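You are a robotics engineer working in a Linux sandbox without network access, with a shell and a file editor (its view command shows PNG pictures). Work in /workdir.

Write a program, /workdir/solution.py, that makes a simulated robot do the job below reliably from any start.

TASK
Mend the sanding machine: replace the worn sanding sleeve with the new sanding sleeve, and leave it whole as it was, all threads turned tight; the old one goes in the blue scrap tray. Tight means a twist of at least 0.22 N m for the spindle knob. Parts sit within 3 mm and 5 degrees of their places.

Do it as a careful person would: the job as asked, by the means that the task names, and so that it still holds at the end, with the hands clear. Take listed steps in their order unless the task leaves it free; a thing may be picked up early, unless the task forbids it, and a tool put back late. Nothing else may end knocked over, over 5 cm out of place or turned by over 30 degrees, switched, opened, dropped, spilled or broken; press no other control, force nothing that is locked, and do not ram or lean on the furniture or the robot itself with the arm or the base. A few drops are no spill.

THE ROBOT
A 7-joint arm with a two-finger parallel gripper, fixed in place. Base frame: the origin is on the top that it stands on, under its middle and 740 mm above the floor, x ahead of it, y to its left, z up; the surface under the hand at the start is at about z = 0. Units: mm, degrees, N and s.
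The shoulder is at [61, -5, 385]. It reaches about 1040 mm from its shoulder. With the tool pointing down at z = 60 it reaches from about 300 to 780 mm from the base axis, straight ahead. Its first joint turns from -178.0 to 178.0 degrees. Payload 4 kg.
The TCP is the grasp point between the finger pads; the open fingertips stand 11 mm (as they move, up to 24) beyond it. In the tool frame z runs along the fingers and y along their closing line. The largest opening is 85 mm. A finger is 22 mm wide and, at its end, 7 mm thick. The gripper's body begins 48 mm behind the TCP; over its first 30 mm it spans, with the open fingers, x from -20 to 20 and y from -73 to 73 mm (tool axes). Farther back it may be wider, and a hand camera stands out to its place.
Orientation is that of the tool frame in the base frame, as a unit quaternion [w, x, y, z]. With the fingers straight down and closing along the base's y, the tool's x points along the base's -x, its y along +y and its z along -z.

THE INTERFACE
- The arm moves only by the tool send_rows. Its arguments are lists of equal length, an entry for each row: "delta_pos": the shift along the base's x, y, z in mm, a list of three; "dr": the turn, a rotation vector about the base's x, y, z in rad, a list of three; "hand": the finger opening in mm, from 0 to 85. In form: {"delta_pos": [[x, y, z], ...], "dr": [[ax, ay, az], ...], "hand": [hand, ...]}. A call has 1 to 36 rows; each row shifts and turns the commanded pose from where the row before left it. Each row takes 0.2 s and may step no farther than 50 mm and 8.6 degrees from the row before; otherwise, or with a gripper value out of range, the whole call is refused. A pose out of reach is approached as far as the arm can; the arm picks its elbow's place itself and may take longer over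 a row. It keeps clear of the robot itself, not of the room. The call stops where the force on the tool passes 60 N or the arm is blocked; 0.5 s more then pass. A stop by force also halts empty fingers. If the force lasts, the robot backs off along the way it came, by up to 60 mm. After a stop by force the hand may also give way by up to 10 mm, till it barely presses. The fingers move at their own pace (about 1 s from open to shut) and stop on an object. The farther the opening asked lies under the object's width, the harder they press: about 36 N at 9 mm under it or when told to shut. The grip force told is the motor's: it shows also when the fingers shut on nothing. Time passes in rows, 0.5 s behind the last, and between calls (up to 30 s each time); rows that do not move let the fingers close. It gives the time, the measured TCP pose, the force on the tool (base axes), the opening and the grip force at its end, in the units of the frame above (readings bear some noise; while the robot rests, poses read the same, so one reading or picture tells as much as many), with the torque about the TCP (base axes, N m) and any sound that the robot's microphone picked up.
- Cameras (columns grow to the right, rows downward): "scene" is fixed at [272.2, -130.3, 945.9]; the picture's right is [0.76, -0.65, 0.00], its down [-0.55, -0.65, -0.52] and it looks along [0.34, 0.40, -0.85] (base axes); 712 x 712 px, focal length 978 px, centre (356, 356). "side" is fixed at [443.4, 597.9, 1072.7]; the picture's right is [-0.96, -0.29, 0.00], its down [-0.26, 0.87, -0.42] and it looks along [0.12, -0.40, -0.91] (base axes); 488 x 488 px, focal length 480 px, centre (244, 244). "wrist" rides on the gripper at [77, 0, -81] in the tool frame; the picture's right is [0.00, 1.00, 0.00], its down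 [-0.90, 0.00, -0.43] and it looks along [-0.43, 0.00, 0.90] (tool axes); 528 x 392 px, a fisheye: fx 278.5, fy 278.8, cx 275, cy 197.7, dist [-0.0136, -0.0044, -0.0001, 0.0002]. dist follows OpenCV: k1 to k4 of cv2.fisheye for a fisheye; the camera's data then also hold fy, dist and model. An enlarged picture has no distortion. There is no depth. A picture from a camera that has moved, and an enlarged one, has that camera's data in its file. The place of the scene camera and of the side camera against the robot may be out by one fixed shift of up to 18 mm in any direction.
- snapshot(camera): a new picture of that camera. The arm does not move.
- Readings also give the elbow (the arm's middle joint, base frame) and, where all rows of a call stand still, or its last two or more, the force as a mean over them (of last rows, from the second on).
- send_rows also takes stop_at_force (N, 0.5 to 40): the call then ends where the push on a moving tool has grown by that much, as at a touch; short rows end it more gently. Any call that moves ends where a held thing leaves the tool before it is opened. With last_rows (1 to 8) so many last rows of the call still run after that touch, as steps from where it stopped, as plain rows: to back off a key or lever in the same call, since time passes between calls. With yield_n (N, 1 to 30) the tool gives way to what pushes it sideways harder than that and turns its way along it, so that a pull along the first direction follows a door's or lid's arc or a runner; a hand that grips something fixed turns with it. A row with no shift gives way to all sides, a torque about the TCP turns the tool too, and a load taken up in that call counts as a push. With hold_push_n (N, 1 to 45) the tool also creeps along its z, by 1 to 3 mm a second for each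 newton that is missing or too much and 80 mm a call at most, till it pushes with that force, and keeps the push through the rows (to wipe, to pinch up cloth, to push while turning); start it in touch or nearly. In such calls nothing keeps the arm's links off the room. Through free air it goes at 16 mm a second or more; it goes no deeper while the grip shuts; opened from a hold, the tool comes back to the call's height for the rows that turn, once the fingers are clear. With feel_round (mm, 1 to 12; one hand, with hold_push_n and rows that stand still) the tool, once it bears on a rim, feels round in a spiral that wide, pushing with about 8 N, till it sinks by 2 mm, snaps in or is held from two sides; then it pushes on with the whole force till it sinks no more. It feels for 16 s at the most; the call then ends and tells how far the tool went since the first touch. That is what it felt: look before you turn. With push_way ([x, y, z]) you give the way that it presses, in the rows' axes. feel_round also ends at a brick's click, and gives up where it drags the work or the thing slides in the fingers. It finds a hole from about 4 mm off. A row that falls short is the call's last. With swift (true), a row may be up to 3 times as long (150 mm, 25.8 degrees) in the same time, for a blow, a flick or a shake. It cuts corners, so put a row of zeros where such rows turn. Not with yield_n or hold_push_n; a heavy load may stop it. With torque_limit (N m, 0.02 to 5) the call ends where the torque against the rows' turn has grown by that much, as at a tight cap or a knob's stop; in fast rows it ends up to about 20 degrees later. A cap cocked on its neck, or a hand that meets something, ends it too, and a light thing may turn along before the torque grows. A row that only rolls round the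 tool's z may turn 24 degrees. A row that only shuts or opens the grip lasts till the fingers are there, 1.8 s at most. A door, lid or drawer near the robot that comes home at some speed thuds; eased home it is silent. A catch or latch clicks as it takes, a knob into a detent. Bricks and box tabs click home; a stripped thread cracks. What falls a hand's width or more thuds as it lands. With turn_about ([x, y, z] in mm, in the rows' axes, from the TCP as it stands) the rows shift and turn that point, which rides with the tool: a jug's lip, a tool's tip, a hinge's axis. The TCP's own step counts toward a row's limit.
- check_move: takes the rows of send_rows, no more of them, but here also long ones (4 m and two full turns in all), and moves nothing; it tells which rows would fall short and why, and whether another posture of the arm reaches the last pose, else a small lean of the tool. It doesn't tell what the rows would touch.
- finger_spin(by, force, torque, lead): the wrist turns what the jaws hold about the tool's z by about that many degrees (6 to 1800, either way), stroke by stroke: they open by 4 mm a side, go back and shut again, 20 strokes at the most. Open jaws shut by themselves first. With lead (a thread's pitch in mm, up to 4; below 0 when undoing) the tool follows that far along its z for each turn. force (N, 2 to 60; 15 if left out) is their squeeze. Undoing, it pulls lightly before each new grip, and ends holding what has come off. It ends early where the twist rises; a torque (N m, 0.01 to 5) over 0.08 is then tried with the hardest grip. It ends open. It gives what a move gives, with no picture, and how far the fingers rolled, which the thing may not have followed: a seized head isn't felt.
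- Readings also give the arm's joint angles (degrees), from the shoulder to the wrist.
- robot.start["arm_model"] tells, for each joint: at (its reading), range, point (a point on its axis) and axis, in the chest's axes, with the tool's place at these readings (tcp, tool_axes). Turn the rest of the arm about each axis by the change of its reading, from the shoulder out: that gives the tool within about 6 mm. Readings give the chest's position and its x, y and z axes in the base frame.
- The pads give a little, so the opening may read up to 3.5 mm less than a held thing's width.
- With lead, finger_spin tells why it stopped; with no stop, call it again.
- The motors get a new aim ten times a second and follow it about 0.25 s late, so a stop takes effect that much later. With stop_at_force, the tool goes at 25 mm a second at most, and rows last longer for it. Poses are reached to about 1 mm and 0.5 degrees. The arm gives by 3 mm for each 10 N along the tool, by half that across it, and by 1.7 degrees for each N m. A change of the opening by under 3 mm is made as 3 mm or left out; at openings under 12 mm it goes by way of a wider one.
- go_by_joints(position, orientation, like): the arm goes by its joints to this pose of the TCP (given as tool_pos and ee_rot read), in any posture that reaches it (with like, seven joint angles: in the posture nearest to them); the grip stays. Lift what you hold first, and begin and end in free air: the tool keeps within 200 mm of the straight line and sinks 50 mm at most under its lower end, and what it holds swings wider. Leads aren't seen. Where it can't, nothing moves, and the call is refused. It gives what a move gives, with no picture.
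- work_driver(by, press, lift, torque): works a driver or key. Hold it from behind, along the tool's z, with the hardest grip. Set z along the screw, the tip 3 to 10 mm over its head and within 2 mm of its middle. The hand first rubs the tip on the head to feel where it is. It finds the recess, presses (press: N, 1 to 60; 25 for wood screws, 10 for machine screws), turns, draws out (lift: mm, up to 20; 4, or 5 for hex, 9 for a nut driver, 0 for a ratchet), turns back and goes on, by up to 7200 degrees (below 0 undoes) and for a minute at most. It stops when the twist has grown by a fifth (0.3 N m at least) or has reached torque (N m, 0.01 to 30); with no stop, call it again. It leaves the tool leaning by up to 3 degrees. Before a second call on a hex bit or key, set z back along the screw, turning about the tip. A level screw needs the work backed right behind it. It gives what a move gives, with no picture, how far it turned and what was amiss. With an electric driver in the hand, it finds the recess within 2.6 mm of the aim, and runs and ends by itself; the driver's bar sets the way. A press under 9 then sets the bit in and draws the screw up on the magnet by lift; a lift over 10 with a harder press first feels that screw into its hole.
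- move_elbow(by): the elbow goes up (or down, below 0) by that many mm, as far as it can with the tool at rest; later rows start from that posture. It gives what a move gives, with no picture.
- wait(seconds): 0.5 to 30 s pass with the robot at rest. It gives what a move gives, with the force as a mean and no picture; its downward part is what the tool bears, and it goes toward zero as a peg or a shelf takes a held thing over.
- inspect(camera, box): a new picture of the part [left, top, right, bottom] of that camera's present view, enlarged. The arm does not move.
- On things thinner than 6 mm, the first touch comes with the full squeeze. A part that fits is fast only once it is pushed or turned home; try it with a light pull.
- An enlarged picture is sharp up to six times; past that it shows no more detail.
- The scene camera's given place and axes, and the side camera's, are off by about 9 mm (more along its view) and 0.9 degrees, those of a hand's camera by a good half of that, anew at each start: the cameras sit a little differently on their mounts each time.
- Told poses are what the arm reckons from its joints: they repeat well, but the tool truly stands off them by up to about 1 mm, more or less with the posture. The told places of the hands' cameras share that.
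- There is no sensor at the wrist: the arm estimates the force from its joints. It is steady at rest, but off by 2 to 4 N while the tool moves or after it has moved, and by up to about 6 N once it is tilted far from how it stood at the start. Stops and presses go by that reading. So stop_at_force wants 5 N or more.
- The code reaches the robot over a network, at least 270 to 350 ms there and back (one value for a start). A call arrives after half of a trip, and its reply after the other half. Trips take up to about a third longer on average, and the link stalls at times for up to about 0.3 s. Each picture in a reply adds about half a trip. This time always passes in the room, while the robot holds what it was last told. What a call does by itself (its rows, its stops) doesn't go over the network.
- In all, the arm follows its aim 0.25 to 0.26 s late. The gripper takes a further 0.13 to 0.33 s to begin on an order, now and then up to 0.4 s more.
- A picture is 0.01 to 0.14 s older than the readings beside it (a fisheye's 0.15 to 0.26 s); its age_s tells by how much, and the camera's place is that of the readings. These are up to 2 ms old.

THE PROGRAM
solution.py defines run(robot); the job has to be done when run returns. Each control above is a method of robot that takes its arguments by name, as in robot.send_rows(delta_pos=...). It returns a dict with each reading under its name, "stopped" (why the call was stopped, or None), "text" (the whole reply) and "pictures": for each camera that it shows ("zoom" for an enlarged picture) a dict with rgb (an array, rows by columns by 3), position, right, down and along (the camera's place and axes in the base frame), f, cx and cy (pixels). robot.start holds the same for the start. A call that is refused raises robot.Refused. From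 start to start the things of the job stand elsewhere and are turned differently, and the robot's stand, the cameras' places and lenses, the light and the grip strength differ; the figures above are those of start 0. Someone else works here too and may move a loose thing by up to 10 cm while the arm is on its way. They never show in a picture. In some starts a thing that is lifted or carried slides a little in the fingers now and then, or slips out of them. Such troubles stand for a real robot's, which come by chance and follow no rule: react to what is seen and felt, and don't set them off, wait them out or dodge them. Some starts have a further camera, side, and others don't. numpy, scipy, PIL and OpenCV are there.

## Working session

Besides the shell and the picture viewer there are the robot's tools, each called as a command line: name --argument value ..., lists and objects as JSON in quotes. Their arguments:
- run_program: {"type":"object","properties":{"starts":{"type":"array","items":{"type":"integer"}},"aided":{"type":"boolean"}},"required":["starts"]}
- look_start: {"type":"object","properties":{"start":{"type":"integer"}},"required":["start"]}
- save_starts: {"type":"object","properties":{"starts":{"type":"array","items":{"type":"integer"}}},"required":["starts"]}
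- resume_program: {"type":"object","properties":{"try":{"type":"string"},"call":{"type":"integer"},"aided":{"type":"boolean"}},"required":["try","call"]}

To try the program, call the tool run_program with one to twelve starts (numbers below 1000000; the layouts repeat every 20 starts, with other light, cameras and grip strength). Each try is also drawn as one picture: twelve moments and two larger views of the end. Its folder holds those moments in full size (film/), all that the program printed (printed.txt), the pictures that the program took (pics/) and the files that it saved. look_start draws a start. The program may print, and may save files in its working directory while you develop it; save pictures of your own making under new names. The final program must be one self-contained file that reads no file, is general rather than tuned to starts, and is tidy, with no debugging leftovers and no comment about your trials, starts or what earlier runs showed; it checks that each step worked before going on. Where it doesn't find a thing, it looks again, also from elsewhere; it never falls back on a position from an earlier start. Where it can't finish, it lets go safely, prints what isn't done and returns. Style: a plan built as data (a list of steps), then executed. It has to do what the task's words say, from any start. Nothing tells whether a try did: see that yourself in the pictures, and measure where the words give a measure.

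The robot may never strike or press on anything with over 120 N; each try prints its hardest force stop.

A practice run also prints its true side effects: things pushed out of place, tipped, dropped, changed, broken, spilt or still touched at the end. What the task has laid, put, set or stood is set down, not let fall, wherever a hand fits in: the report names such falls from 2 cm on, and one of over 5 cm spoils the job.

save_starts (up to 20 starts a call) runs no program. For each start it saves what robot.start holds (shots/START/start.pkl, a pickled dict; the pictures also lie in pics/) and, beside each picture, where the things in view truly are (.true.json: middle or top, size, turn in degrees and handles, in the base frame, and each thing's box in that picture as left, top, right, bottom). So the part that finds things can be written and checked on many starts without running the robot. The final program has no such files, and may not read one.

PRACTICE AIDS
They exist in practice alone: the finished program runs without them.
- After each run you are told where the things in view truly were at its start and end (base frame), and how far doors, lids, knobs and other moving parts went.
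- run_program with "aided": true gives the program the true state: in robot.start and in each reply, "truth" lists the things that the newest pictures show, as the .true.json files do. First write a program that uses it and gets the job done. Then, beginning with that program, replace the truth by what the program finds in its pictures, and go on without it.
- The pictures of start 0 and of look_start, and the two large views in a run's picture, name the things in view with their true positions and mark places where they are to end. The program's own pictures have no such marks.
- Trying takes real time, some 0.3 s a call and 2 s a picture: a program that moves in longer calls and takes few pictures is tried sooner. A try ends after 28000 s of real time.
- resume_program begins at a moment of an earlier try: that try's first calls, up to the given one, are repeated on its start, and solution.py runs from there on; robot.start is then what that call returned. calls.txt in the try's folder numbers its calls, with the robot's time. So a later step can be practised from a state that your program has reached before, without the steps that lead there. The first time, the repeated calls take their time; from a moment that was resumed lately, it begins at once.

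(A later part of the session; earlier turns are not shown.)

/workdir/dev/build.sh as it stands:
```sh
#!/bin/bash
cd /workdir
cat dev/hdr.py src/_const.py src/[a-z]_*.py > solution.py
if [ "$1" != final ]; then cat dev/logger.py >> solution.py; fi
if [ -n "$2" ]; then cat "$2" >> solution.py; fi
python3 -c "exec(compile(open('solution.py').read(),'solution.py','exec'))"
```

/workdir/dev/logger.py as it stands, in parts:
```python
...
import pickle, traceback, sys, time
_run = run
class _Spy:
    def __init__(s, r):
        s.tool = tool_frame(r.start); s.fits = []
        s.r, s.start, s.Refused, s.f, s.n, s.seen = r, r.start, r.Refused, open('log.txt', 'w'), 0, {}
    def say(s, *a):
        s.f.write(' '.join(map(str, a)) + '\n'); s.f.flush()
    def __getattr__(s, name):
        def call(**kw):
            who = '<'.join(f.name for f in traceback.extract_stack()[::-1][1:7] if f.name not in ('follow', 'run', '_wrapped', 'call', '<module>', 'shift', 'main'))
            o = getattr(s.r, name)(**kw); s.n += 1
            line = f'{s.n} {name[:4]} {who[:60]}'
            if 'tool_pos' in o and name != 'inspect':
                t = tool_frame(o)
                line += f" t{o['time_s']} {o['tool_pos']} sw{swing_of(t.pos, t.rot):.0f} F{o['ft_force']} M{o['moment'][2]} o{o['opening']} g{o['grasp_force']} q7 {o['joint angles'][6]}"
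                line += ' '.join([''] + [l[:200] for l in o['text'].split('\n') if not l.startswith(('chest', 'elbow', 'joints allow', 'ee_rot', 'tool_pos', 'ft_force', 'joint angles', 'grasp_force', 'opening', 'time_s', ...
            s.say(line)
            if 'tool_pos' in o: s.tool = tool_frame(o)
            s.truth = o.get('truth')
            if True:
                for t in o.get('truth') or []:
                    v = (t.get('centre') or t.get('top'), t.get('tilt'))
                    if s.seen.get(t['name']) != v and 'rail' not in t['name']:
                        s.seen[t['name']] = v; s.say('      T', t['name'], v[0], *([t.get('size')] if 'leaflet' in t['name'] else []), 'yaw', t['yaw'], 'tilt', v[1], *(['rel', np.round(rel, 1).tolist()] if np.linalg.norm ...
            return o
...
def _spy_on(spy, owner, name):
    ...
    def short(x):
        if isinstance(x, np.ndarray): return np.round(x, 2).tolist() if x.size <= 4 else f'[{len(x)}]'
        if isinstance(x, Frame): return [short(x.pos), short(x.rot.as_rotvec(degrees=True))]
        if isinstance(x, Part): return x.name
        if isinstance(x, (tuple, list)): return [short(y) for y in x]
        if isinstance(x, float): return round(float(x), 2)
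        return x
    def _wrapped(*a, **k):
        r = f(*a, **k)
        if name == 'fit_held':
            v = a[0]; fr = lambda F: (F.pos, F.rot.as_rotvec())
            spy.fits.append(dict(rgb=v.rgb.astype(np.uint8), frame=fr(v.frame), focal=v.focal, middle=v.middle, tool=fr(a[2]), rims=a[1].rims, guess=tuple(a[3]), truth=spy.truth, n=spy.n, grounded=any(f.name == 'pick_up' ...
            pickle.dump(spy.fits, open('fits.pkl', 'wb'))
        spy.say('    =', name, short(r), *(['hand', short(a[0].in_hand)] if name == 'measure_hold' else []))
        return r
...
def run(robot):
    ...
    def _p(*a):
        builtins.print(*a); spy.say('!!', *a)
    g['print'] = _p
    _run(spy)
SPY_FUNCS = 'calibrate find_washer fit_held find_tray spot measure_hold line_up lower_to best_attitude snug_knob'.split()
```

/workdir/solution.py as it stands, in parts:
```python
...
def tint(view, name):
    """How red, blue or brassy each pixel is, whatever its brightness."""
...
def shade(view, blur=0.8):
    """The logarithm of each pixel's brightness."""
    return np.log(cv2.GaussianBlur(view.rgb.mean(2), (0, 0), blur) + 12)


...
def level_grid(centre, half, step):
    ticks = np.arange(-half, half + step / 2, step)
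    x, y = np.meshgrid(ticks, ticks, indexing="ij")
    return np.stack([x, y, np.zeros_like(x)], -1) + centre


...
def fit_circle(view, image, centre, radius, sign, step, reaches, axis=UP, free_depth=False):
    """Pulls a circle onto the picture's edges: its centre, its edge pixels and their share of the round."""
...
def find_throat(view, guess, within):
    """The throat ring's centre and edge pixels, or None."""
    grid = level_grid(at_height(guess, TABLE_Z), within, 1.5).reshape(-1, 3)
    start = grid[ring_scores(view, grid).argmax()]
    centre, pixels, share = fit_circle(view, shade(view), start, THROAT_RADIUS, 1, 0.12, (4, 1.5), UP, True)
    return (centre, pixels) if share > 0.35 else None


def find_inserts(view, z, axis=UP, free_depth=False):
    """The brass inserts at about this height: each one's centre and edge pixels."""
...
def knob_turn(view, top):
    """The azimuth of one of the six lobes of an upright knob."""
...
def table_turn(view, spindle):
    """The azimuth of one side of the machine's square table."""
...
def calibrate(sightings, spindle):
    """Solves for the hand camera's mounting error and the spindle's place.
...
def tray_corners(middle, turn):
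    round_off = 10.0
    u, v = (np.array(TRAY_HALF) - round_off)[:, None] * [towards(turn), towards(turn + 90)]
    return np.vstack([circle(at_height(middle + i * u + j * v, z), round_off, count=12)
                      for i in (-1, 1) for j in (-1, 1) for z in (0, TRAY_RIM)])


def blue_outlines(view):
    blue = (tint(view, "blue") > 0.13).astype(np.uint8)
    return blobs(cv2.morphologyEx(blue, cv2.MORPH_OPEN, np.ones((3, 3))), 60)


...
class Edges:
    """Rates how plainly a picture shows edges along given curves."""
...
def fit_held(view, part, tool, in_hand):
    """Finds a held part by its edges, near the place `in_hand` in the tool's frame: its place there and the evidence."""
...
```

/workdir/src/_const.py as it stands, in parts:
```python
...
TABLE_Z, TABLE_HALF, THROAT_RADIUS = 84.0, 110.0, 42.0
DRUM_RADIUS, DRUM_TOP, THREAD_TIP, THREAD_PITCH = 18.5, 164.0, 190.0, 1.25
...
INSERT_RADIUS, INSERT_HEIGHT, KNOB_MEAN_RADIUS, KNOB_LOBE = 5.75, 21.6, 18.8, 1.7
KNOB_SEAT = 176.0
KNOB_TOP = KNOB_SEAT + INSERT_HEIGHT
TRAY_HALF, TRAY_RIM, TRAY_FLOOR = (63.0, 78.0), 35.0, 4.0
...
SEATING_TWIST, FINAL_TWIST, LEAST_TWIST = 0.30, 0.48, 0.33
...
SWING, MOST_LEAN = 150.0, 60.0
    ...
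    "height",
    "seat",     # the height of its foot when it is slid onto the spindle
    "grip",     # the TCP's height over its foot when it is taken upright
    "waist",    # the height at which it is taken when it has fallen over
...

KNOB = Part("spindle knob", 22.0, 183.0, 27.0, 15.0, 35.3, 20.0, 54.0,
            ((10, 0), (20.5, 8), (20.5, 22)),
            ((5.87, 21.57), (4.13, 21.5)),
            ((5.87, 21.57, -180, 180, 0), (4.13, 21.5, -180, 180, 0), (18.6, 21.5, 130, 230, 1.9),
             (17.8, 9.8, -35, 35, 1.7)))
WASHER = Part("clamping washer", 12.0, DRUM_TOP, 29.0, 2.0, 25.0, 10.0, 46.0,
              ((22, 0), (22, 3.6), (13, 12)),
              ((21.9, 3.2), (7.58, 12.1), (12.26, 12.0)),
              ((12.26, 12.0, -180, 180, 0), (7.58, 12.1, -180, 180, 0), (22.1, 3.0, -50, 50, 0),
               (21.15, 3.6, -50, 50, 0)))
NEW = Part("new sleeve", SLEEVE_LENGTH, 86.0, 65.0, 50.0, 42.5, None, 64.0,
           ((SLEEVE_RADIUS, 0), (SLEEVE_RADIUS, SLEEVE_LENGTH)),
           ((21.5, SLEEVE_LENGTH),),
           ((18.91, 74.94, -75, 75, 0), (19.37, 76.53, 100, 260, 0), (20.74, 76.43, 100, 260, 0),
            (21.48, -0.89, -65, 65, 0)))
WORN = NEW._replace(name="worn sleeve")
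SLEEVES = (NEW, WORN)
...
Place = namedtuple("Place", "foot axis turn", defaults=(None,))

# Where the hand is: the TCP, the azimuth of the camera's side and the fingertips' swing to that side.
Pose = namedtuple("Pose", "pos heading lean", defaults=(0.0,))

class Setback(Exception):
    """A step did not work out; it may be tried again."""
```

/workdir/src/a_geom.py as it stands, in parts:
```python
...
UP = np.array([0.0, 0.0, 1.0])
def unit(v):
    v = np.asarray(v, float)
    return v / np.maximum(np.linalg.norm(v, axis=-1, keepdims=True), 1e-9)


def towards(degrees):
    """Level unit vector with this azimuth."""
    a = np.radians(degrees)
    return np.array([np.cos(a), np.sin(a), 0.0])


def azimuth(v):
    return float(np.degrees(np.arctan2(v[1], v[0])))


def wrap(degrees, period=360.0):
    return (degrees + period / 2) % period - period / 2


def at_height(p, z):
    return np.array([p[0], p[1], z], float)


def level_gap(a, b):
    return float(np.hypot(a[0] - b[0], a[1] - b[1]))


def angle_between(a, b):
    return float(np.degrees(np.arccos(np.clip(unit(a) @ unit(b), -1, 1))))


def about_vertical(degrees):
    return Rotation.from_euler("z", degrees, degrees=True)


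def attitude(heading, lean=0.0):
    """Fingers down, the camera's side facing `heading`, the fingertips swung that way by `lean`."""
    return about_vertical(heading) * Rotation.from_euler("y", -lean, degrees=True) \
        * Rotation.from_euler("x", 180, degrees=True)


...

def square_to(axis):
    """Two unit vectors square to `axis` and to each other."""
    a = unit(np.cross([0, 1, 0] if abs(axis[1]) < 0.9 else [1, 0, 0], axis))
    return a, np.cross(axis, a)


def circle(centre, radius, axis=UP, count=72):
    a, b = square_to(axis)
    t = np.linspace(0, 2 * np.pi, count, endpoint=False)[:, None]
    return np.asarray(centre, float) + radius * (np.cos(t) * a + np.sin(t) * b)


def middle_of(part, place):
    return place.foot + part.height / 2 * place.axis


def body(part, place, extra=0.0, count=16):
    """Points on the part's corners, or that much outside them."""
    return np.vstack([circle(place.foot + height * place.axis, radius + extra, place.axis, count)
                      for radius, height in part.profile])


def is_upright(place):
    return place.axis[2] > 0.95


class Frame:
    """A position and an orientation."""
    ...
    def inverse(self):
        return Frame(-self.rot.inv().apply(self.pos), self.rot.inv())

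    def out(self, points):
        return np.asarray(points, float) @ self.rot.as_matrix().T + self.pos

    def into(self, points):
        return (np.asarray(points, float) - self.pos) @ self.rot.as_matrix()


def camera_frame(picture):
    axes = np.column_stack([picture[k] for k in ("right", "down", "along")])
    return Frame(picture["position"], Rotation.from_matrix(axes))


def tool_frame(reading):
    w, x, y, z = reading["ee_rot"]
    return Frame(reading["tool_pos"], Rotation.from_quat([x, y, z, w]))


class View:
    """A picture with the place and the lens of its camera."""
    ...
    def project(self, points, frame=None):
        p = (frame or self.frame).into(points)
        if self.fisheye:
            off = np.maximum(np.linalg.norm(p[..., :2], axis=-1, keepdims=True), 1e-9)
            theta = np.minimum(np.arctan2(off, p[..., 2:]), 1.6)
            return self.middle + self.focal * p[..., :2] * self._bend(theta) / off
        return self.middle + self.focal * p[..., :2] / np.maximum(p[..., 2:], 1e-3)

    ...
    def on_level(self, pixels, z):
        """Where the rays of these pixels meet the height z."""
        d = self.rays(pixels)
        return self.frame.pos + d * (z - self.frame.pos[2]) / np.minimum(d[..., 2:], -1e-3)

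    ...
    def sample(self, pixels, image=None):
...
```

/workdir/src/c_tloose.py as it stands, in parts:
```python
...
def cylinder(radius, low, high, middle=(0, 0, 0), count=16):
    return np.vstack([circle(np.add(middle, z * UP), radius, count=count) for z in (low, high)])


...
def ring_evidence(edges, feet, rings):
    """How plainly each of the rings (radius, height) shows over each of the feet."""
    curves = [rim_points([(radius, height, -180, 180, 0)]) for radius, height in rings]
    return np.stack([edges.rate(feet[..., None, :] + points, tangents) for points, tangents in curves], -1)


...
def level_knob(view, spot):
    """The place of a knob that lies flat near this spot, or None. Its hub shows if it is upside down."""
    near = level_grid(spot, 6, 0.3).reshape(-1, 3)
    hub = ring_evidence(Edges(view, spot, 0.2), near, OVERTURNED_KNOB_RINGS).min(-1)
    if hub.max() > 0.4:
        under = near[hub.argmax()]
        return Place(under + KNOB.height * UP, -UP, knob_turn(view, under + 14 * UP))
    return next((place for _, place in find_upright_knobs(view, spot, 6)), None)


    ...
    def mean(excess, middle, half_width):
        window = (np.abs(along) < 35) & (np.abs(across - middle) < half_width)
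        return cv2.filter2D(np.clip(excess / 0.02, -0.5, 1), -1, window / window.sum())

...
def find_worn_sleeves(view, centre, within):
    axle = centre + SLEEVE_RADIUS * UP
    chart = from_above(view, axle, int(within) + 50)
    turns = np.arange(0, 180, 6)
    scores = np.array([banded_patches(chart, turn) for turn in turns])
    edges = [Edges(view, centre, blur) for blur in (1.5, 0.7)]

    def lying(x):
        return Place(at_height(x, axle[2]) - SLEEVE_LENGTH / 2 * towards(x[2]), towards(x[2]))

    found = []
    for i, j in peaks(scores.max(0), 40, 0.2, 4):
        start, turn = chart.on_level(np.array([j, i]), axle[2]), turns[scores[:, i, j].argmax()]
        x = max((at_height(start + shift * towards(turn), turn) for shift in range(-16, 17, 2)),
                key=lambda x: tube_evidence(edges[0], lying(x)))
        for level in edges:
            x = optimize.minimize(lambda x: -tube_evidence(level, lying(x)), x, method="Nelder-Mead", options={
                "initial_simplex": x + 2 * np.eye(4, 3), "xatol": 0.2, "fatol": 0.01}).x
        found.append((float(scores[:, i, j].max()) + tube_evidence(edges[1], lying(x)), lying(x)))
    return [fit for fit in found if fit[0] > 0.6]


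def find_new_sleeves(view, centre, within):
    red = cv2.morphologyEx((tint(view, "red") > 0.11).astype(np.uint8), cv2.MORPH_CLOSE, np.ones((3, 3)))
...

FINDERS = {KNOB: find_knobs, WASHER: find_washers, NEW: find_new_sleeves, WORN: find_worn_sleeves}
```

```bash
cd /workdir && python3 - <<'E'
p='src/_const.py'; s=open(p).read()
a=s.index('# Where the hand is'); b=s.index('class Setback')
s=s[:a].rstrip()+'\n\n\n'+s[b:]
s=s.replace('''    "seat",     # the height of its foot when it is slid onto the spindle
''','''    "mouth",    # the height of its foot as it begins to slide onto the spindle
    "seat",     # the height of its foot when it has slid all the way
''')
s=s.replace('22.0, 183.0, 27.0','22.0, THREAD_TIP, 183.0, 27.0').replace('12.0, DRUM_TOP, 29.0','12.0, THREAD_TIP, DRUM_TOP, 29.0').replace('SLEEVE_LENGTH, 86.0, 65.0','SLEEVE_LENGTH, DRUM_TOP, 86.0, 65.0')
open(p,'w').write(s)

p='src/a_geom.py'; s=open(p).read()
a=s.index('def attitude'); b=s.index('def square_to')
s=s[:a]+s[b:]
s=s.replace('''    def out(self, points):''','''    def at(self, pos):
        return Frame(pos, self.rot)

    def raised(self, by):
        return self.at(self.pos + by * UP)

    def near(self, other, mm, degrees):
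        return np.linalg.norm(self.pos - other.pos) < mm and np.degrees((self.rot * other.rot.inv()).magnitude()) < degrees

    def out(self, points):''')
s=s.replace('''def camera_frame(picture):''','''def hand_at(pos, heading, lean=0.0):
    """A pose with the fingers down, the camera's side facing `heading`, the fingertips swung that way by `lean`."""
    return Frame(pos, Rotation.from_euler("xyz", [180, -lean, heading], degrees=True))


def heading_of(pose):
    return azimuth(np.cross(UP, pose.rot.apply([0, 1, 0])))


def lean_of(pose):
    fingers = pose.rot.apply(UP)
    return float(np.degrees(np.arctan2(fingers @ towards(heading_of(pose)), -fingers[2])))


def camera_frame(picture):''')
open(p,'w').write(s)

p='src/c_tloose.py'; s=open(p).read()
s=s.replace("if fit[0] > 0.6]\n\n\ndef find_new","if fit[0] > 0.85]\n\n\ndef find_new").replace("hub.max() > 0.4:","hub.max() > 0.45:")
s=s.replace('''FINDERS = {''','''def height_on_spindle(view, spindle, rings, low, high):
    """The foot's height at which these rings show best round the spindle's axis, and their evidence."""
    side = unit(np.cross(UP, view.frame.pos - spindle))
    feet = np.array([at_height(spindle + off * side, z) for z in np.arange(low, high, 0.25) for off in (-0.6, 0, 0.6)])
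    evidence = ring_evidence(Edges(view, feet[0], 0.3), feet, rings).mean(-1)
    return float(feet[evidence.argmax(), 2]), float(evidence.max())


def tray_cover(view, tray):
    """The share of the tray's floor that something hides."""
    floor = level_grid([0, 0, 0], 1, 0.05).reshape(-1, 3) * [TRAY_HALF[0] - 8, TRAY_HALF[1] - 8, 0]
    pixels = view.project(at_height(tray[0], TRAY_FLOOR) + about_vertical(tray[1]).apply(floor))
    return float(np.mean(view.sample(pixels, tint(view, "blue")) < 0.06))


FINDERS = {''')
open(p,'w').write(s)
E
cat > src/d_arm.py <<'E'


# --------------------------------------------------------------------- arm

def reach_margin(pose):
    """How far, in mm, the wrist stays inside the shell that the elbow can span."""
    wrist = pose.out([0, 0, -310])
    span = np.hypot(np.hypot(wrist[0], wrist[1]) - 61, wrist[2] - 385)
    return min(span - 255, 722 - span)


def swing_of(pose):
    return wrap(heading_of(pose) - azimuth(pose.pos))


def aloft(pose, z):
    """The nearest pose within reach that is at least this high and does not lean much."""
    over = hand_at(at_height(pose.pos, max(z, pose.pos[2])), heading_of(pose), np.clip(lean_of(pose), -35, 35))
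    shifts = sorted(range(-300, 301, 10), key=abs)
    return max((over.at(over.pos + shift * towards(azimuth(over.pos))) for shift in shifts),
               key=lambda option: min(reach_margin(option), 12))


@lru_cache
def hand_points(opening):
    """Points all over the hand, in the tool's frame."""
    half = opening / 2
    boxes = [((-11, 11), (half, half + 9), (-12, 22)), ((-14, 14), (half, half + 28), (-45, -15)),
             ((-20, 20), (0, 73), (-78, -48)), ((-65, 45), (0, 42), (-150, -85)),
             ((62, 106), (0, 18), (-115, -72)), ((-50, 112), (0, 58), (-200, -150)), ((-50, 50), (0, 50), (-340, -200))]
    points = np.vstack([list(product(*(np.linspace(a, b, 2 + int((b - a) / 30)) for a, b in box))) for box in boxes])
    return np.vstack([points, points * [1, -1, 1]])


class Arm:
    """Moves by absolute poses, keeps track of the commanded one and takes hand camera pictures."""

    def __init__(self, robot):
        self.robot = robot
        self.reading = robot.start
        self.aim = self.tool
        self.asked = 85.0
        self.lens = robot.start["pictures"]["wrist"]
        self.mount = self.aim.inverse() * camera_frame(self.lens)
        self.fix = Frame([0, 0, 0], Rotation.identity())

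    @property
    def tool(self):
        return tool_frame(self.reading)

    @property
    def opening(self):
        return self.reading["opening"]

    @property
    def grips(self):
        return self.opening > self.asked + 2

    @property
    def twist(self):
        return self.reading["moment"][2]

    def follow(self, poses, openings=None, **options):
        """Sends one row for each pose. Tells whether the call was stopped."""
        openings = openings or [self.asked] * len(poses)
        for first in range(0, len(poses), 36):
            path, hands = [self.aim] + poses[first:first + 36], openings[first:first + 36]
            steps = list(zip(path, path[1:]))
            self.reading = self.robot.send_rows(
                delta_pos=[(b.pos - a.pos).tolist() for a, b in steps],
                dr=[(b.rot * a.rot.inv()).as_rotvec().tolist() for a, b in steps],
                hand=[float(h) for h in hands], **options)
            self.aim, self.asked = path[-1], hands[-1]
            if why := self.reading["stopped"]:
                self.aim = self._nearest(steps) if "row's line" in why else self.tool
                if "left the tool" in why:
                    raise Setback("the part slipped out of the fingers")
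                return True
        return False

    def _nearest(self, steps):
        """A stop leaves the commanded pose on the rows' line, as far along as the tool got."""
        tool, options = self.tool, []
        for a, b in steps:
            shift, turn = b.pos - a.pos, (b.rot * a.rot.inv()).as_rotvec()
            way = np.concatenate([shift, 100 * turn])
            got = np.concatenate([tool.pos - a.pos, 100 * (tool.rot * a.rot.inv()).as_rotvec()])
            t = np.clip(got @ way / max(way @ way, 1e-9), 0, 1)
            options.append((np.linalg.norm(got - t * way), Frame(a.pos + t * shift, Rotation.from_rotvec(t * turn) * a.rot)))
        return min(options, key=lambda option: option[0])[1]

    def path(self, goal, step):
        """A straight way to the goal, on which the wrist does not pass through its stop."""
        start = self.aim
        turn = swing_of(goal) - swing_of(start) + wrap(azimuth(goal.pos) - azimuth(start.pos))
        if abs(wrap(turn)) < 15 and level_gap(goal.pos, start.pos) < 30:
            turn = wrap(turn)
        tilt = (start.rot.inv() * about_vertical(-turn) * goal.rot).as_rotvec()
        count = int(np.ceil(max(np.linalg.norm(goal.pos - start.pos) / step,
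                                (abs(turn) + np.degrees(np.linalg.norm(tilt))) / 8.4, 1)))
        return [Frame(start.pos + t * (goal.pos - start.pos),
                      about_vertical(t * turn) * start.rot * Rotation.from_rotvec(t * tilt))
                for t in np.arange(1, count + 1) / count]

    def move(self, goal, opening=None, step=45.0):
        """A move through free air. The commanded pose drifts, so it is drawn towards the measured one."""
        poses = self.path(goal, step)
        stopped = self.follow(poses, None if opening is None else [opening] * len(poses))
        if stopped or not self.tool.near(goal, 12, 8):
            self.aim = self.tool
            raise Setback(f"the arm did not get to its pose ({self.reading['stopped'] or 'out of reach'})")
        self.aim = self.aim.at((self.aim.pos + self.tool.pos) / 2)

    def feel(self, goal, force, step):
        """A slow move that ends at a touch. Tells whether there was one.

        The force reading is noisy, so a stop counts only if the tool gets no farther on the next try."""
        for _ in range(4):
            before = self.aim
            if not self.follow(self.path(goal, step), stop_at_force=force):
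                return False
            if self.aim.near(before, 0.7, 1) or self.aim.near(goal, 1, 1):
                break
        return True

    def feel_round(self):
        """Presses down lightly and feels round for the hole."""
        self.follow([self.aim] * 3, hold_push_n=8, feel_round=4, push_way=[0, 0, -1])
        self.aim = self.aim.at(self.tool.pos)

    def rolled(self, degrees, rise=0.0, start=None):
        """Poses that roll the hand about the vertical."""
        start, count = start or self.aim, max(1, int(np.ceil(abs(degrees) / 23.5)))
        return [Frame(start.pos + t * rise * UP, about_vertical(t * degrees) * start.rot)
                for t in np.arange(1, count + 1) / count]

    def grip(self, opening):
        self.follow([self.aim], [opening])

    def jump(self, goal):
        """Goes by the joints, into the posture with the elbow up and the wrist in mid range."""
        x, y, z, w = goal.rot.as_quat().tolist()
        try:
            self.reading = self.robot.go_by_joints(position=goal.pos.tolist(), orientation=[w, x, y, z],
                                                   like=[azimuth(goal.pos), 10, 0, 95, 0, 55, 0])
        except self.robot.Refused:
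            self.move(goal)
            return
        self.aim = self.tool if self.reading["stopped"] else goal

    def look(self, points=None, margin=10):
        """The hand camera's view, enlarged on the given points if there are any."""
        if points is None:
            return View(self.robot.snapshot(camera="wrist")["pictures"]["wrist"], self.fix)
        whole = View(self.lens)
        pixels = whole.project(points, self.tool * self.mount * self.fix)
        size = np.array(whole.rgb.shape[1::-1])
        half = float(np.clip(np.ptp(pixels, axis=0).max() / 2 + margin, 44, size.min() / 2))
        middle = np.clip((pixels.min(0) + pixels.max(0)) / 2, half, size - half)
        box = [int(v) for v in (*(middle - half), *(middle + half))]
        return View(self.robot.inspect(camera="wrist", box=box)["pictures"]["zoom"], self.fix)

    def tool_in(self, view):
        """The tool's frame when this hand camera picture was taken."""
        return view.told * self.mount.inverse()
E
cat > src/e_bench.py <<'E'


# ------------------------------------------------------------------- bench

class Bench:
    """What is known of the machine, the tray and the parts that are not in the hand."""

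    def __init__(self):
        self.spindle = self.table_turn = self.tray = None
        self.places = {}
        self.last_seen = {}

    @property
    def outward(self):
        return azimuth(self.spindle)

    def on_spindle(self, z):
        return at_height(self.spindle, z)

    def beside_table(self, points):
        local = np.abs(about_vertical(-self.table_turn).apply(points - self.spindle))
        return np.linalg.norm(np.maximum(local[..., :2] - TABLE_HALF, 0), axis=-1)

    def floor_under(self, point):
        return at_height(point, 0.0 if self.beside_table(point) > 0 else TABLE_Z)

    def is_mounted(self, place):
        return level_gap(place.foot, self.spindle) < 8

    def is_scrapped(self, place):
        return level_gap(place.foot, self.tray[0]) < 30

    def could_rest(self, part, place, floor):
        """Whether the part can lie there on a floor of this height."""
        middle = middle_of(part, place)
        taken = [middle_of(other, where) for other, where in self.places.items() if other != part]
        return (self.floor_under(middle)[2] == floor and level_gap(middle, self.spindle) > 30
                and all(level_gap(middle, point) > 20 for point in taken))

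    def forget(self, part):
        if part in self.places:
            self.last_seen[part] = middle_of(part, self.places.pop(part))

    def crowding(self, points, ignore=None):
        """How far the points intrude on a margin round everything that stands about, summed in mm."""
        z, beside = points[:, 2], self.beside_table(points)
        gaps = [3 * z + 16, np.maximum(beside, 3 * (z - TABLE_Z) + 16)]
        posts = [(self.spindle, DRUM_RADIUS, DRUM_TOP), (self.spindle, 8, THREAD_TIP), (self.tray[0], 80, TRAY_RIM)]
        for part, place in self.places.items():
            if part != ignore:
                middle, corners = middle_of(part, place), body(part, place, count=8)
                posts.append((middle, np.linalg.norm((corners - middle)[:, :2], axis=1).max(), corners[:, 2].max()))
        gaps += [np.maximum(np.linalg.norm((points - middle)[:, :2], axis=1) - radius, z - top)
                 for middle, radius, top in posts]
        unsurveyed = (beside > 20) & ((points - self.spindle) @ towards(self.outward) > -30) & (z < 170)
        return sum(max(0, 25 - gap.min()) for gap in gaps) + 60 * unsurveyed.mean()

    def awkwardness(self, pose, opening, ignore=None):
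        """A cost for a pose that is close to things, hard to reach or hard on the wrist."""
        margin, swing = min(reach_margin(pose), reach_margin(pose.raised(70))), abs(swing_of(pose))
        return (4 * self.crowding(pose.out(hand_points(opening)), ignore) + 6 * max(0, 15 - margin)
                + 0.6 * abs(lean_of(pose)) + 0.05 * swing + 10 * max(0, swing - 135))

    def search_spots(self, part):
        """Points on the table and the bench to look round, the likeliest first."""
        last = self.last_seen.get(part, 0.6 * self.spindle)
        near = [self.on_spindle(TABLE_Z)] + [self.spindle + 220 * towards(self.outward + side) for side in range(0, 360, 60)]
        far = [self.spindle + 400 * towards(self.outward + side) for side in range(60, 301, 40)]
        first = [at_height(last, 0)] if self.beside_table(last) > 0 else []
        return first + [spot for ring in (near, far) for spot in sorted(ring, key=lambda spot: level_gap(spot, last))
                        if 200 < np.hypot(*spot[:2]) < 950]
E
cat > src/f_job.py <<'E'


# -------------------------------------------------------------------- hand

def grip_headings(place):
    """The headings at which the fingers can shut on a level part; the knob is taken by its flats."""
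    return np.arange(0, 360, 10) if place.turn is None else place.turn + np.arange(0, 360, 60)


class Handler:
    """Finds, takes, carries and sets down parts."""

    def __init__(self, robot):
        self.robot, self.arm, self.bench = robot, Arm(robot), Bench()
        self.held = self.in_hand = None
        self.strength = 35.0

    # ---- getting about

    def travel(self, goal, opening=None):
        """Up, over the spindle's height, and down to the goal."""
        arm = self.arm
        if not arm.aim.at(at_height(arm.aim.pos, goal.pos[2])).near(goal, 25, 20):
            hanging = 25 if self.held is None else max(25, np.linalg.norm(self.in_hand.foot) + 5)
            for via, width in ((aloft(arm.aim, 208 + hanging), None), (aloft(goal, 208 + hanging), opening)):
                if not arm.aim.near(via, 4, 2):
                    arm.move(via, width)
        if not arm.aim.near(goal, 2, 1) or opening not in (None, arm.asked):
            arm.move(goal, opening)
        self.check_hold()

    def look_down_on(self, point, height=330.0):
        """Brings the hand camera as nearly over the point as it gets."""
        pose = hand_at(point, azimuth(point), np.clip((np.hypot(*point[:2]) - 300) / 6, 0, 25))
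        pos = at_height(point - pose.rot.apply(self.arm.mount.pos), height)
        self.travel(aloft(pose.at(pos), height), None if self.held else 85)

    # ---- finding parts

    def spot(self, part, centre, within, finder=None):
        """What the hand camera offers for the part round this point of a floor: (score, place), the best first."""
        extent = within + max(part.height / 2, 25)
        view = self.arm.look(cylinder(extent, 0, part.height, centre))
        found = [(score, place) for score, place in (finder or FINDERS[part])(view, centre, within)
                 if level_gap(middle_of(part, place), centre) < within and self.bench.could_rest(part, place, centre[2])]
        return sorted(found, key=lambda fit: -fit[0])

    def confirm(self, part, likely):
        """Looks at a likely place from two sides. Only a real part shows at the same spot in both."""
        centre = self.bench.floor_under(middle_of(part, likely))
        aside = 70 * towards(azimuth(centre - self.bench.spindle) + 90)
        sightings = []
        for side in (-1, 1):
            self.look_down_on(centre + side * aside, 290)
            if not (found := self.spot(part, centre, 22)):
                return None
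            sightings.append(found[0])
        if level_gap(*(middle_of(part, place) for _, place in sightings)) < 9:
            return max(sightings, key=lambda fit: fit[0])[1]
        return None

    def see_spindle(self, heading):
        """A slanted close view of the spindle's upper part."""
        bench = self.bench
        self.travel(aloft(hand_at(bench.spindle + 45 * towards(heading), heading), 262), 85)
        return self.arm.look(cylinder(26, 120, 215, bench.spindle))

    def find_mounted(self, part):
        """The part's place if it is on the spindle, or None."""
        bench = self.bench
        swing = np.clip(swing_of(self.arm.aim), -120, 120)
        for side in (0, 100 if swing < 0 else -100):
            view = self.see_spindle(bench.outward + swing + side)
            low = KNOB_SEAT if part == KNOB else part.seat
            z, evidence = height_on_spindle(view, bench.spindle, part.rings, low - 3, part.mouth + 3)
            if evidence > 0.5:
                turn = knob_turn(view, bench.on_spindle(z + INSERT_HEIGHT)) if part == KNOB else None
                return Place(bench.on_spindle(z), UP, turn)
        return None

    def find_scrapped(self):
        """The worn sleeve's place if it is in the tray, or None."""
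        self.find_tray()
        view = self.arm.look(tray_corners(*self.bench.tray))
        return Place(at_height(self.bench.tray[0], TRAY_FLOOR), UP) if tray_cover(view, self.bench.tray) > 0.07 else None

    def search(self, part):
        bench = self.bench
        if part in bench.last_seen and level_gap(bench.last_seen[part], bench.spindle) < 40:
            if place := self.find_mounted(part):
                return place
        if part == WORN and (place := self.find_scrapped()):
            return place
        for centre in bench.search_spots(part):
            self.look_down_on(centre)
            for _, likely in self.spot(part, centre, 150)[:3]:
                if place := self.confirm(part, likely):
                    return place
        raise Setback(f"the {part.name} is not in sight")

    def locate(self, part):
        if part not in self.bench.places:
            self.bench.places[part] = self.search(part)
        return self.bench.places[part]

    def look_at(self, part, within):
        """Looks closely at where the part should stand. Gives its place, or None and forgets it."""
        centre = self.bench.places[part].foot
        found = self.spot(part, centre, within, find_upright_knobs if part == KNOB else None)
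        if not found or not is_upright(found[0][1]):
            self.bench.forget(part)
            return None
        self.bench.places[part] = found[0][1]
        return found[0][1]

    def find_tray(self):
        bench = self.bench
        points = [bench.tray[0]] if bench.tray else []
        for point in points + [bench.spindle] + [750 * towards(bench.outward + turn) for turn in (25, -25, 50, -50)]:
            self.look_down_on(point)
            if tray := find_tray(self.arm.look()):
                bench.tray = tray
                return
        raise Setback("the scrap tray is not in sight")

    # ---- holding

    def reach_round(self, part, grip, opening=None):
        """Lowers the open fingers round the part, feeling the last of the way."""
        if not self.arm.aim.near(grip, 6, 3):
            self.travel(grip.raised(part.height - part.grip + 36 if opening is None else 70), opening or part.clear)
        if self.arm.feel(grip, 9, 5):
            self.bench.forget(part)
            raise Setback(f"the fingers met something beside the {part.name}")

    def close_on(self, part, place):
        """Shuts the fingers. A sleeve is held gently, or it would clamp the drum or crack."""
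        arm = self.arm
        self.bench.forget(part)
        arm.grip(part.squeeze or float(np.clip(part.width - 175 / self.strength, 36, 38.5)))
        widest = part.width if is_upright(place) else 2 * max(radius for radius, _ in part.profile)
        if not part.width - 2.5 < arm.opening < widest + 2.5:
            raise Setback(f"the fingers did not shut on the {part.name}")
        self.note_hold(part, place)

    def note_hold(self, part, place):
        """The fingers centre the part and square it to their pads."""
        tool = self.arm.tool
        axis = unit(tool.rot.inv().apply(place.axis) * [1, 0, 1])
        waist = tool.into(place.foot + part.waist * place.axis) * [1, 0, 1]
        self.held, self.in_hand = part, Place(waist - part.waist * axis, axis)

    def held_place(self, tool=None):
        tool = tool or self.arm.tool
        return Place(tool.out(self.in_hand.foot), tool.rot.apply(self.in_hand.axis))

    def check_hold(self):
        if self.held is not None and not self.arm.grips:
            raise Setback(f"the {self.held.name} slipped out of the fingers")

    def measure_hold(self):
        """Measures where the part sits in the fingers. Tells whether it was seen there."""
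        view = self.arm.look(body(self.held, self.held_place(), 8), 4)
        seen, evidence = fit_held(view, self.held, self.arm.tool_in(view), self.in_hand)
        if evidence > 0.45:
            self.in_hand = seen
        return evidence > 0.45

    @property
    def upright_lean(self):
        """The lean at which the held part stands upright."""
        return float(np.degrees(np.arctan2(self.in_hand.axis[0], -self.in_hand.axis[2])))

    def pose_over(self, point, heading, lean):
        """The pose that has the held part, or the fingertips, just down on this point of a floor."""
        pose = hand_at([0, 0, 0], heading, lean)
        place = self.held_place(pose)
        lowest = np.vstack([body(self.held, place), pose.out([[-11, 0, 22], [11, 0, 22]])])[:, 2].min()
        return pose.at(point - at_height(middle_of(self.held, place), lowest))

    def lower(self, goal, force=7.0, step=2.0):
        """Lowers the held part to the goal and on till it bears. Gives how high over the goal that was."""
        self.arm.feel(goal.raised(-6), force, step)
        self.check_hold()
        return self.arm.tool.pos[2] - goal.pos[2]

    def let_go(self, rise):
        part, place = self.held, self.held_place()
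        self.arm.grip(max(part.clear, self.arm.opening + 20))
        self.held, self.bench.last_seen[part] = None, middle_of(part, place)
        self.arm.move(self.arm.aim.raised(rise))
        return place

    # ---- loose parts

    def park(self, lean=None):
        """Sets the held part down on a free spot of the machine's table: upright, or with the hand at this lean."""
        arm, bench, part = self.arm, self.bench, self.held
        standing = lean is None and abs(self.upright_lean) <= MOST_LEAN
        if standing:
            self.measure_hold()
        if lean is None:
            lean = self.upright_lean if standing else 0.0

        def cost(pose):
            room = bench.crowding(body(part, self.held_place(pose.raised(4)), 12, 8))
            return bench.awkwardness(pose, part.clear) + 4 * room + 0.1 * abs(swing_of(pose) - swing_of(arm.aim))

        sides = bench.outward + np.arange(90, 271, 15)
        goal = min((self.pose_over(bench.on_spindle(TABLE_Z) + 78 * towards(side), side + turn, lean)
                    for side in sides for turn in range(0, 360, 30)), key=cost)
        self.travel(goal.raised(12))
        if self.lower(goal) > 9:
            raise Setback(f"something is under the {part.name}")
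        place = self.let_go(45 if standing else 70)
        if standing:
            bench.places[part] = Place(at_height(place.foot, TABLE_Z), UP)
            self.look_at(part, 14)
        self.locate(part)

    def pick_up(self, part, place):
        """Takes a part that stands upright, if it is still there when the hand arrives."""
        arm = self.arm
        leans = range(-30, 31, 10) if part in SLEEVES else (0,)
        grip = min((hand_at(place.foot + part.grip * UP, heading, lean) for heading in grip_headings(place) for lean in leans),
                   key=lambda pose: self.bench.awkwardness(pose, part.clear, part))
        self.travel(grip.at(place.foot + (part.height + 55) * UP), part.clear)
        for within in (16, 6):
            place = self.look_at(part, within)
            if place is None or place.turn is not None and abs(wrap(place.turn - heading_of(grip), 60)) > 8:
                arm.move(arm.aim.raised(40))
                return
            grip = grip.at(place.foot + part.grip * UP)
            if not arm.tool.near(grip, 1.5, 3):
                self.reach_round(part, grip)
        self.close_on(part, place)

    def pick_up_fallen(self, part, place):
        """Takes a part that is not upright so that the hand can right it most. Gives the lean that does so."""
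        ends = [place] + ([Place(place.foot + part.height * place.axis, -place.axis)] if part in SLEEVES else [])
        floor = self.bench.floor_under(middle_of(part, place))[2]
        options = []
        for end in ends:
            tilt = angle_between(end.axis, UP)
            for side, way, lean in product([azimuth(end.axis)] if tilt < 170 else grip_headings(end)[::2], (1, -1),
                                           np.arange(-40, MOST_LEAN + 1, 10)):
                pose = hand_at(end.foot + part.waist * end.axis, side + 90 - 90 * way, lean)
                pose = pose.at(pose.out([0, 0, -12]))
                pose = pose.raised(max(0, floor + 3 - pose.out([[-11, 0, 22], [11, 0, 22]])[:, 2].min()))
                after = 25 if part == WORN else np.clip(lean + way * tilt, -MOST_LEAN, MOST_LEAN)
                left = abs(lean - after) if part == WORN else tilt - abs(after - lean)
                cost = self.bench.awkwardness(pose, 66, part) + 3 * left + 0.01 * (lean ** 2 + after ** 2)
                options.append((cost, pose, end, lean if part in SLEEVES and left > 5 else after))
        _, pose, end, after = min(options, key=lambda option: option[0])
        self.reach_round(part, pose, 66)
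        self.close_on(part, end)
        self.arm.move(self.arm.aim.raised(70), step=20)
        return after


# --------------------------------------------------------------------- job

class Job(Handler):
    """The steps of the repair. Each may be begun again after a setback."""

    def __init__(self, robot):
        super().__init__(robot)
        self.sightings = []

    # ---- finding the machine

    def find_machine(self):
        arm = self.arm
        views = [View(picture) for picture in self.robot.start["pictures"].values()]
        trays = [view.on_level(outlines[0], TRAY_RIM / 2).mean(0)
                 for view in views if (outlines := blue_outlines(view))]
        bearings = [azimuth(tray) for tray in trays if 400 < np.hypot(*tray[:2]) < 1200][:1]
        bearings += [azimuth(arm.aim.pos) + turn for turn in (0, 45, -45, 90, -90)]
        if arm.aim.pos[2] < 380:
            arm.move(aloft(arm.aim, 380))
        for bearing in bearings:
            if abs(wrap(bearing)) < 130:
                arm.jump(hand_at(480 * towards(bearing) + 400 * UP, bearing, 25))
                if (found := find_machine(arm.look())) is not None:
                    self.bench.spindle = at_height(found, 0)
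                    return
        raise Setback("the machine is not in sight")

    def sight_spindle(self):
        """Adds a picture of the throat ring and the knob to those that place the spindle and the camera."""
        bench = self.bench
        view = self.arm.look(np.vstack([circle(bench.on_spindle(TABLE_Z), THROAT_RADIUS),
                                        circle(bench.on_spindle(KNOB_TOP), 21)]), 14)
        throat = find_throat(view, bench.spindle, 16)
        inserts = [found for found in find_inserts(view, KNOB_TOP, free_depth=True)
                   if np.linalg.norm(found[0] - bench.on_spindle(KNOB_TOP)) < 35]
        if throat is None or not inserts:
            raise Setback("the knob and the throat ring are not both in sight")
        self.sightings.append((view, throat[1], inserts[0][1]))
        fix, foot, slack = calibrate(self.sightings, bench.spindle)
        if slack > 3:
            self.sightings.clear()
            raise Setback("the pictures of the spindle disagree")
        self.arm.fix, bench.spindle = fix, at_height(foot, 0)
        view.frame = view.told * fix
        return view

    def measure_machine(self):
        arm, bench = self.arm, self.bench
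        self.look_down_on(bench.spindle)
        wide = arm.look()
        if (found := find_machine(wide)) is None:
            self.find_machine()
            raise Setback("the machine was not where it seemed to be")
        bench.spindle = at_height(found, 0)
        for swing, z in ((0, 290), (120, 240), (0, 240), (-120, 240)):
            arm.move(hand_at(bench.on_spindle(z), bench.outward + swing))
            view = self.sight_spindle()
        turn = knob_turn(view, bench.on_spindle(KNOB_TOP))
        self.reach_round(KNOB, self.knob_grip(Place(bench.on_spindle(KNOB_SEAT), UP, turn), -1))
        self.sight_spindle()
        wide.frame = wide.told * arm.fix
        bench.table_turn, bench.tray = table_turn(wide, bench.spindle), find_tray(wide)
        bench.places = {KNOB: Place(bench.on_spindle(KNOB_SEAT), UP, turn),
                        **{part: Place(bench.on_spindle(part.seat), UP) for part in (WASHER, WORN)}}

    # ---- the knob's thread

    def knob_grip(self, place, side):
        """The pose that takes the knob on the spindle by its flats, with the wrist swung far to one side."""
        heading = self.bench.outward + side * (SWING - 30)
        return hand_at(place.foot + KNOB.grip * UP, heading + wrap(place.turn - heading, 60))

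    def regrip(self, back, rise=0.0):
        """Opens, rolls back by a whole number of lobes and shuts on the knob again."""
        arm = self.arm
        level = arm.aim.raised(rise)
        poses = [level, level] + arm.rolled(back, start=level)
        poses += [poses[-1]] * 3
        arm.follow(poses, [arm.asked] + [KNOB.clear - 3] * (len(poses) - 2) + [KNOB.squeeze])
        if abs(arm.opening - KNOB.width) > 6.5:
            raise Setback("the fingers lost the knob")

    def unscrew(self, place):
        """Turns the knob stroke by stroke, with a light pull after each, till it comes away."""
        arm, foot = self.arm, place.foot
        self.reach_round(KNOB, self.knob_grip(place, -1))
        self.close_on(KNOB, place)
        self.strength = arm.reading["grasp_force"]
        for _ in range(14):
            stroke = SWING - swing_of(arm.aim)
            rise, start = THREAD_PITCH * stroke / 360, arm.tool.pos[2]
            self.note_hold(KNOB, Place(foot, UP))
            poses = arm.rolled(stroke, rise)
            if arm.follow(poses + [poses[-1].raised(4.5)] * 2):
                raise Setback("the knob would not turn")
            if arm.tool.pos[2] - start - rise > 2.2:
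                return
            foot = foot + rise * UP
            self.regrip(-2 * SWING, -4.5)
        raise Setback("the knob does not come off")

    def snug(self, slack):
        """Turns on in small steps. What the wrist's torque drops by on letting go is the knob's twist."""
        arm = self.arm
        for step in range(12):
            arm.follow(arm.rolled(-4))
            if arm.twist - slack > FINAL_TWIST or (step >= 6 and arm.twist - slack < 0.15):
                break
        loaded = arm.twist
        arm.grip(KNOB.clear)
        return loaded - arm.twist

    def screw_down(self):
        """Turns the knob down its thread till it is tight. The first stroke presses it on to catch the thread."""
        arm, bench = self.arm, self.bench
        if self.held or not bench.is_mounted(self.locate(KNOB)):
            self.mount(KNOB)
        place = bench.places[KNOB]
        self.reach_round(KNOB, self.knob_grip(place, 1))
        self.close_on(KNOB, place)
        slack, press = [arm.twist], 2.5
        arm.follow([arm.aim.raised(-press)])
        for _ in range(14):
            stroke = SWING + swing_of(arm.aim)
            if arm.follow(arm.rolled(-stroke, -THREAD_PITCH * stroke / 360), torque_limit=SEATING_TWIST):
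                if swing_of(arm.aim) < 50 - SWING:
                    self.regrip(120)
                if self.snug(np.median(slack)) > LEAST_TWIST:
                    break
            self.regrip(60 * ((SWING + 1 - swing_of(arm.aim)) // 60), press)
            slack, press = slack + [arm.twist], 0.0
        else:
            raise Setback("the knob does not get tight")
        self.let_go(40)
        if self.locate(KNOB).foot[2] > KNOB_SEAT + 2.5:
            raise Setback("the knob is not down on the washer")

    # ---- on and off the spindle

    def grasp_mounted(self, part, place):
        """Takes hold of a part on the spindle. The worn sleeve is taken at a lean that also reaches the tray."""
        bench, pos = self.bench, place.foot + part.grip * UP

        def reach(lean):
            poses = [hand_at(pos + rise * UP, bench.outward, lean) for rise in (0, 125)]
            poses.append(hand_at(at_height(bench.tray[0], 75), azimuth(bench.tray[0]), lean))
            return min(25, *map(reach_margin, poses))

        lean = max((25, 30, 35, 20, 10, 0), key=reach) if part == WORN else 0
        self.reach_round(part, self.knob_grip(place, 0) if part == KNOB else hand_at(pos, bench.outward, lean))
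        self.close_on(part, place)

    def take(self, part):
        """Gets the part into the hand from wherever it is, upright unless it is scrap."""
        for _ in range(8):
            if self.held == part:
                return
            place = self.locate(part)
            if self.bench.is_mounted(place):
                self.unscrew(place) if part == KNOB else self.grasp_mounted(part, place)
                self.arm.move(self.arm.aim.raised(THREAD_TIP + 18 - self.held_place().foot[2]), step=9)
                self.check_hold()
            elif is_upright(place):
                self.pick_up(part, place)
            else:
                lean = self.pick_up_fallen(part, place)
                if part != WORN:
                    self.park(lean)
        raise Setback(f"the {part.name} could not be picked up")

    def put_aside(self, part):
        if self.held or self.bench.is_mounted(self.locate(part)):
            self.take(part)
            self.park()

    def scrap(self, part):
        bench = self.bench
        if not self.held and bench.is_scrapped(self.locate(part)):
            return
        self.take(part)
        lean = self.upright_lean if abs(self.upright_lean) < 45 else 25
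        middle = at_height(bench.tray[0], TRAY_FLOOR)
        goal = min((self.pose_over(middle, azimuth(middle) + turn, lean) for turn in range(-60, 61, 10)),
                   key=lambda pose: bench.awkwardness(pose, part.clear))
        self.travel(goal.raised(110))
        tray = find_tray(self.arm.look())
        if tray is None or level_gap(tray[0], middle) > 12:
            self.find_tray()
            raise Setback("the scrap tray is not where it was")
        self.arm.move(goal.raised(14), step=25)
        self.lower(goal)
        self.let_go(70)
        if not bench.is_scrapped(self.locate(part)):
            raise Setback(f"the {part.name} is not in the tray")

    def upright_at(self, foot, heading):
        """The pose that holds the part upright with its foot there."""
        pose = hand_at([0, 0, 0], heading, self.upright_lean)
        return pose.at(foot - pose.out(self.in_hand.foot))

    def line_up(self):
        """Brings the held part down to its mouth, by what the hand camera shows of it and of the throat ring."""
        arm, bench, part = self.arm, self.bench, self.held
        heights = (THREAD_TIP + 15, part.seat)
        heading = bench.outward + max((0, 40, -40, 80, -80, 110, -110), key=lambda swing: min(
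            30, *(reach_margin(self.upright_at(bench.on_spindle(z), bench.outward + swing)) for z in heights)))
        self.travel(self.upright_at(bench.on_spindle(heights[0]), heading))
        if not self.measure_hold():
            raise Setback(f"the {part.name} sits askew in the fingers")
        view = arm.look(circle(bench.on_spindle(TABLE_Z), THROAT_RADIUS), 15)
        throat, _, share = fit_circle(view, shade(view), bench.on_spindle(TABLE_Z), THROAT_RADIUS, 1, 0.12, (3, 1.2))
        axis = throat if share > 0.3 and level_gap(throat, bench.spindle) < 2.5 else bench.spindle
        for gap in (10, 5):
            arm.move(self.upright_at(at_height(axis, part.mouth + gap), heading), step=8)
        return axis

    def slide_home(self, axis):
        """Slides the held part to its seat. Where it sticks, feels for the hole and sets the part straight."""
        arm, part = self.arm, self.held
        heading = heading_of(arm.aim)
        for force in (7, 10, 12, 12):
            if self.lower(self.upright_at(at_height(axis, part.seat), heading), force, 4) < 2.5:
                return
            arm.feel_round()
            self.measure_hold()
            axis = self.held_place().foot
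            arm.move(self.upright_at(axis + 0.5 * UP, heading), step=4)
        raise Setback(f"the {part.name} does not go onto the spindle")

    def is_home(self, part, place):
        return self.bench.is_mounted(place) and place.foot[2] < part.seat + 3

    def mount(self, part):
        place = None if self.held else self.locate(part)
        if place and self.is_home(part, place):
            return
        if place and self.bench.is_mounted(place) and place.foot[2] < part.mouth - 3:
            self.grasp_mounted(part, place)
            self.slide_home(self.bench.spindle)
        else:
            self.take(part)
            self.slide_home(self.line_up())
        self.let_go(40)
        if not self.is_home(part, self.locate(part)):
            raise Setback(f"the {part.name} is not on its seat")

    # ---- setbacks

    def recover(self):
        """Gets the hand clear. A part that is on the spindle stays there; any other is set down to be taken anew."""
        arm, part = self.arm, self.held
        if part is not None:
            place = self.held_place()
            if arm.grips and not (self.bench.is_mounted(place) and place.foot[2] < part.mouth - 3):
                if part != WORN:
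                    self.park()
                return
            self.held, self.bench.last_seen[part] = None, middle_of(part, place)
        arm.grip(min(max(arm.asked, arm.opening + 20), 85))
        arm.move(aloft(arm.aim, min(arm.aim.pos[2] + 70, 260)))

    def withdraw(self):
        """Sets down what the hand still holds and draws back."""
        self.recover()
        if self.held:
            self.park()
        self.look_down_on(0.8 * self.arm.aim.pos)


Step = namedtuple("Step", "title action arguments tries")

PLAN = [
    Step("find the machine", Job.find_machine, (), 2),
    Step("measure the machine", Job.measure_machine, (), 3),
    Step("find the scrap tray", Job.find_tray, (), 2),
    Step("find the new sleeve", Job.locate, (NEW,), 2),
    Step("unscrew the spindle knob and put it aside", Job.put_aside, (KNOB,), 4),
    Step("take off the clamping washer and put it aside", Job.put_aside, (WASHER,), 4),
    Step("pull off the worn sleeve and put it in the scrap tray", Job.scrap, (WORN,), 5),
    Step("slide the new sleeve onto the drum", Job.mount, (NEW,), 5),
    Step("put the clamping washer back", Job.mount, (WASHER,), 5),
    Step("set the knob on its thread", Job.mount, (KNOB,), 5),
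    Step("screw the knob tight", Job.screw_down, (), 3),
    Step("draw the hand back", Job.withdraw, (), 2),
]


def attempt(title, *actions):
    """Runs the actions in turn. Tells whether all went well, and prints what did not."""
    try:
        for action in actions:
            action()
    except Exception as trouble:
        print(f"{title}: {trouble}")
        return False
    return True


def run(robot):
    job = Job(robot)
    for index, step in enumerate(PLAN):
        action = partial(step.action, job, *step.arguments)
        if not (attempt(step.title, action) or any(attempt(step.title, job.recover, action) for _ in range(step.tries - 1))):
            any(attempt("let go", job.withdraw) for _ in range(3))
            print("Not done:", "; ".join(later.title for later in PLAN[index:]))
            return
    print("Done.")
E
rm src/e_job.py
cat > dev/hdr.py <<'E'
"""Mends the bobbin sander: swaps the worn sanding sleeve for the new one and screws the knob tight again.

Everything is found with the hand camera and checked by sight or by touch. PLAN, at the end, lists the steps.
"""
from collections import namedtuple
from functools import lru_cache, partial
from itertools import product

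import cv2
import numpy as np
from scipy import ndimage, optimize
from scipy.spatial.transform import Rotation

E
python3 - <<'E'
p='/workdir/dev/logger.py'; s=open(p).read()
s=s.replace("swing_of(t.pos, t.rot):.0f}","swing_of(t):.0f} l{lean_of(t):.0f}")
s=s.replace("'<module>', 'shift', 'main')","'<module>', 'shift', 'main', 'attempt', '<genexpr>', '_run_code')")
s=s.replace("""        if name == 'fit_held':""","""        if name == 'height_on_spindle':
            v = a[0]; spy.say('    = all', [(q.name[:4], short(height_on_spindle0(v, a[1], q.rings, (176 if q == KNOB else q.seat) - 3, q.mouth + 3))) for q in (KNOB, WASHER, NEW)], 'drum', short(height_on_spindle0(v, a[1], ((18.3, 0),), 161, 167)))
        if name in ('fit_held', 'height_on_spindle'):
            v = a[0]; fr = lambda F: (F.pos, F.rot.as_rotvec())
            spy.looks.append(dict(rgb=v.rgb.astype(np.uint8), frame=fr(v.frame), focal=v.focal, middle=v.middle, truth=spy.truth, n=spy.n, spindle=a[1])) if name != 'fit_held' else None
            pickle.dump(spy.looks, open('looks.pkl', 'wb'))
        if name == 'fit_held':""")
s=s.replace("s.fits = []","s.fits = []; s.looks = []")
s=s.replace("_run = run\n","_run = run\nheight_on_spindle0 = height_on_spindle\n")
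s=s.replace("""        builtins.print(*a); spy.say('!!', *a)""","""        builtins.print(*a); spy.say('!!', *a)
        e = sys.exc_info()[1]
        if e is not None and not isinstance(e, Setback): spy.say(traceback.format_exc())""")
s=s[:s.index("SPY_FUNCS = ")]+"SPY_FUNCS = 'calibrate fit_held find_tray spot confirm measure_hold line_up lower snug height_on_spindle tray_cover pick_up_fallen'.split()\n"
open(p,'w').write(s)
E
dev/build.sh && wc -l solution.py
```

```text
1684 solution.py
```

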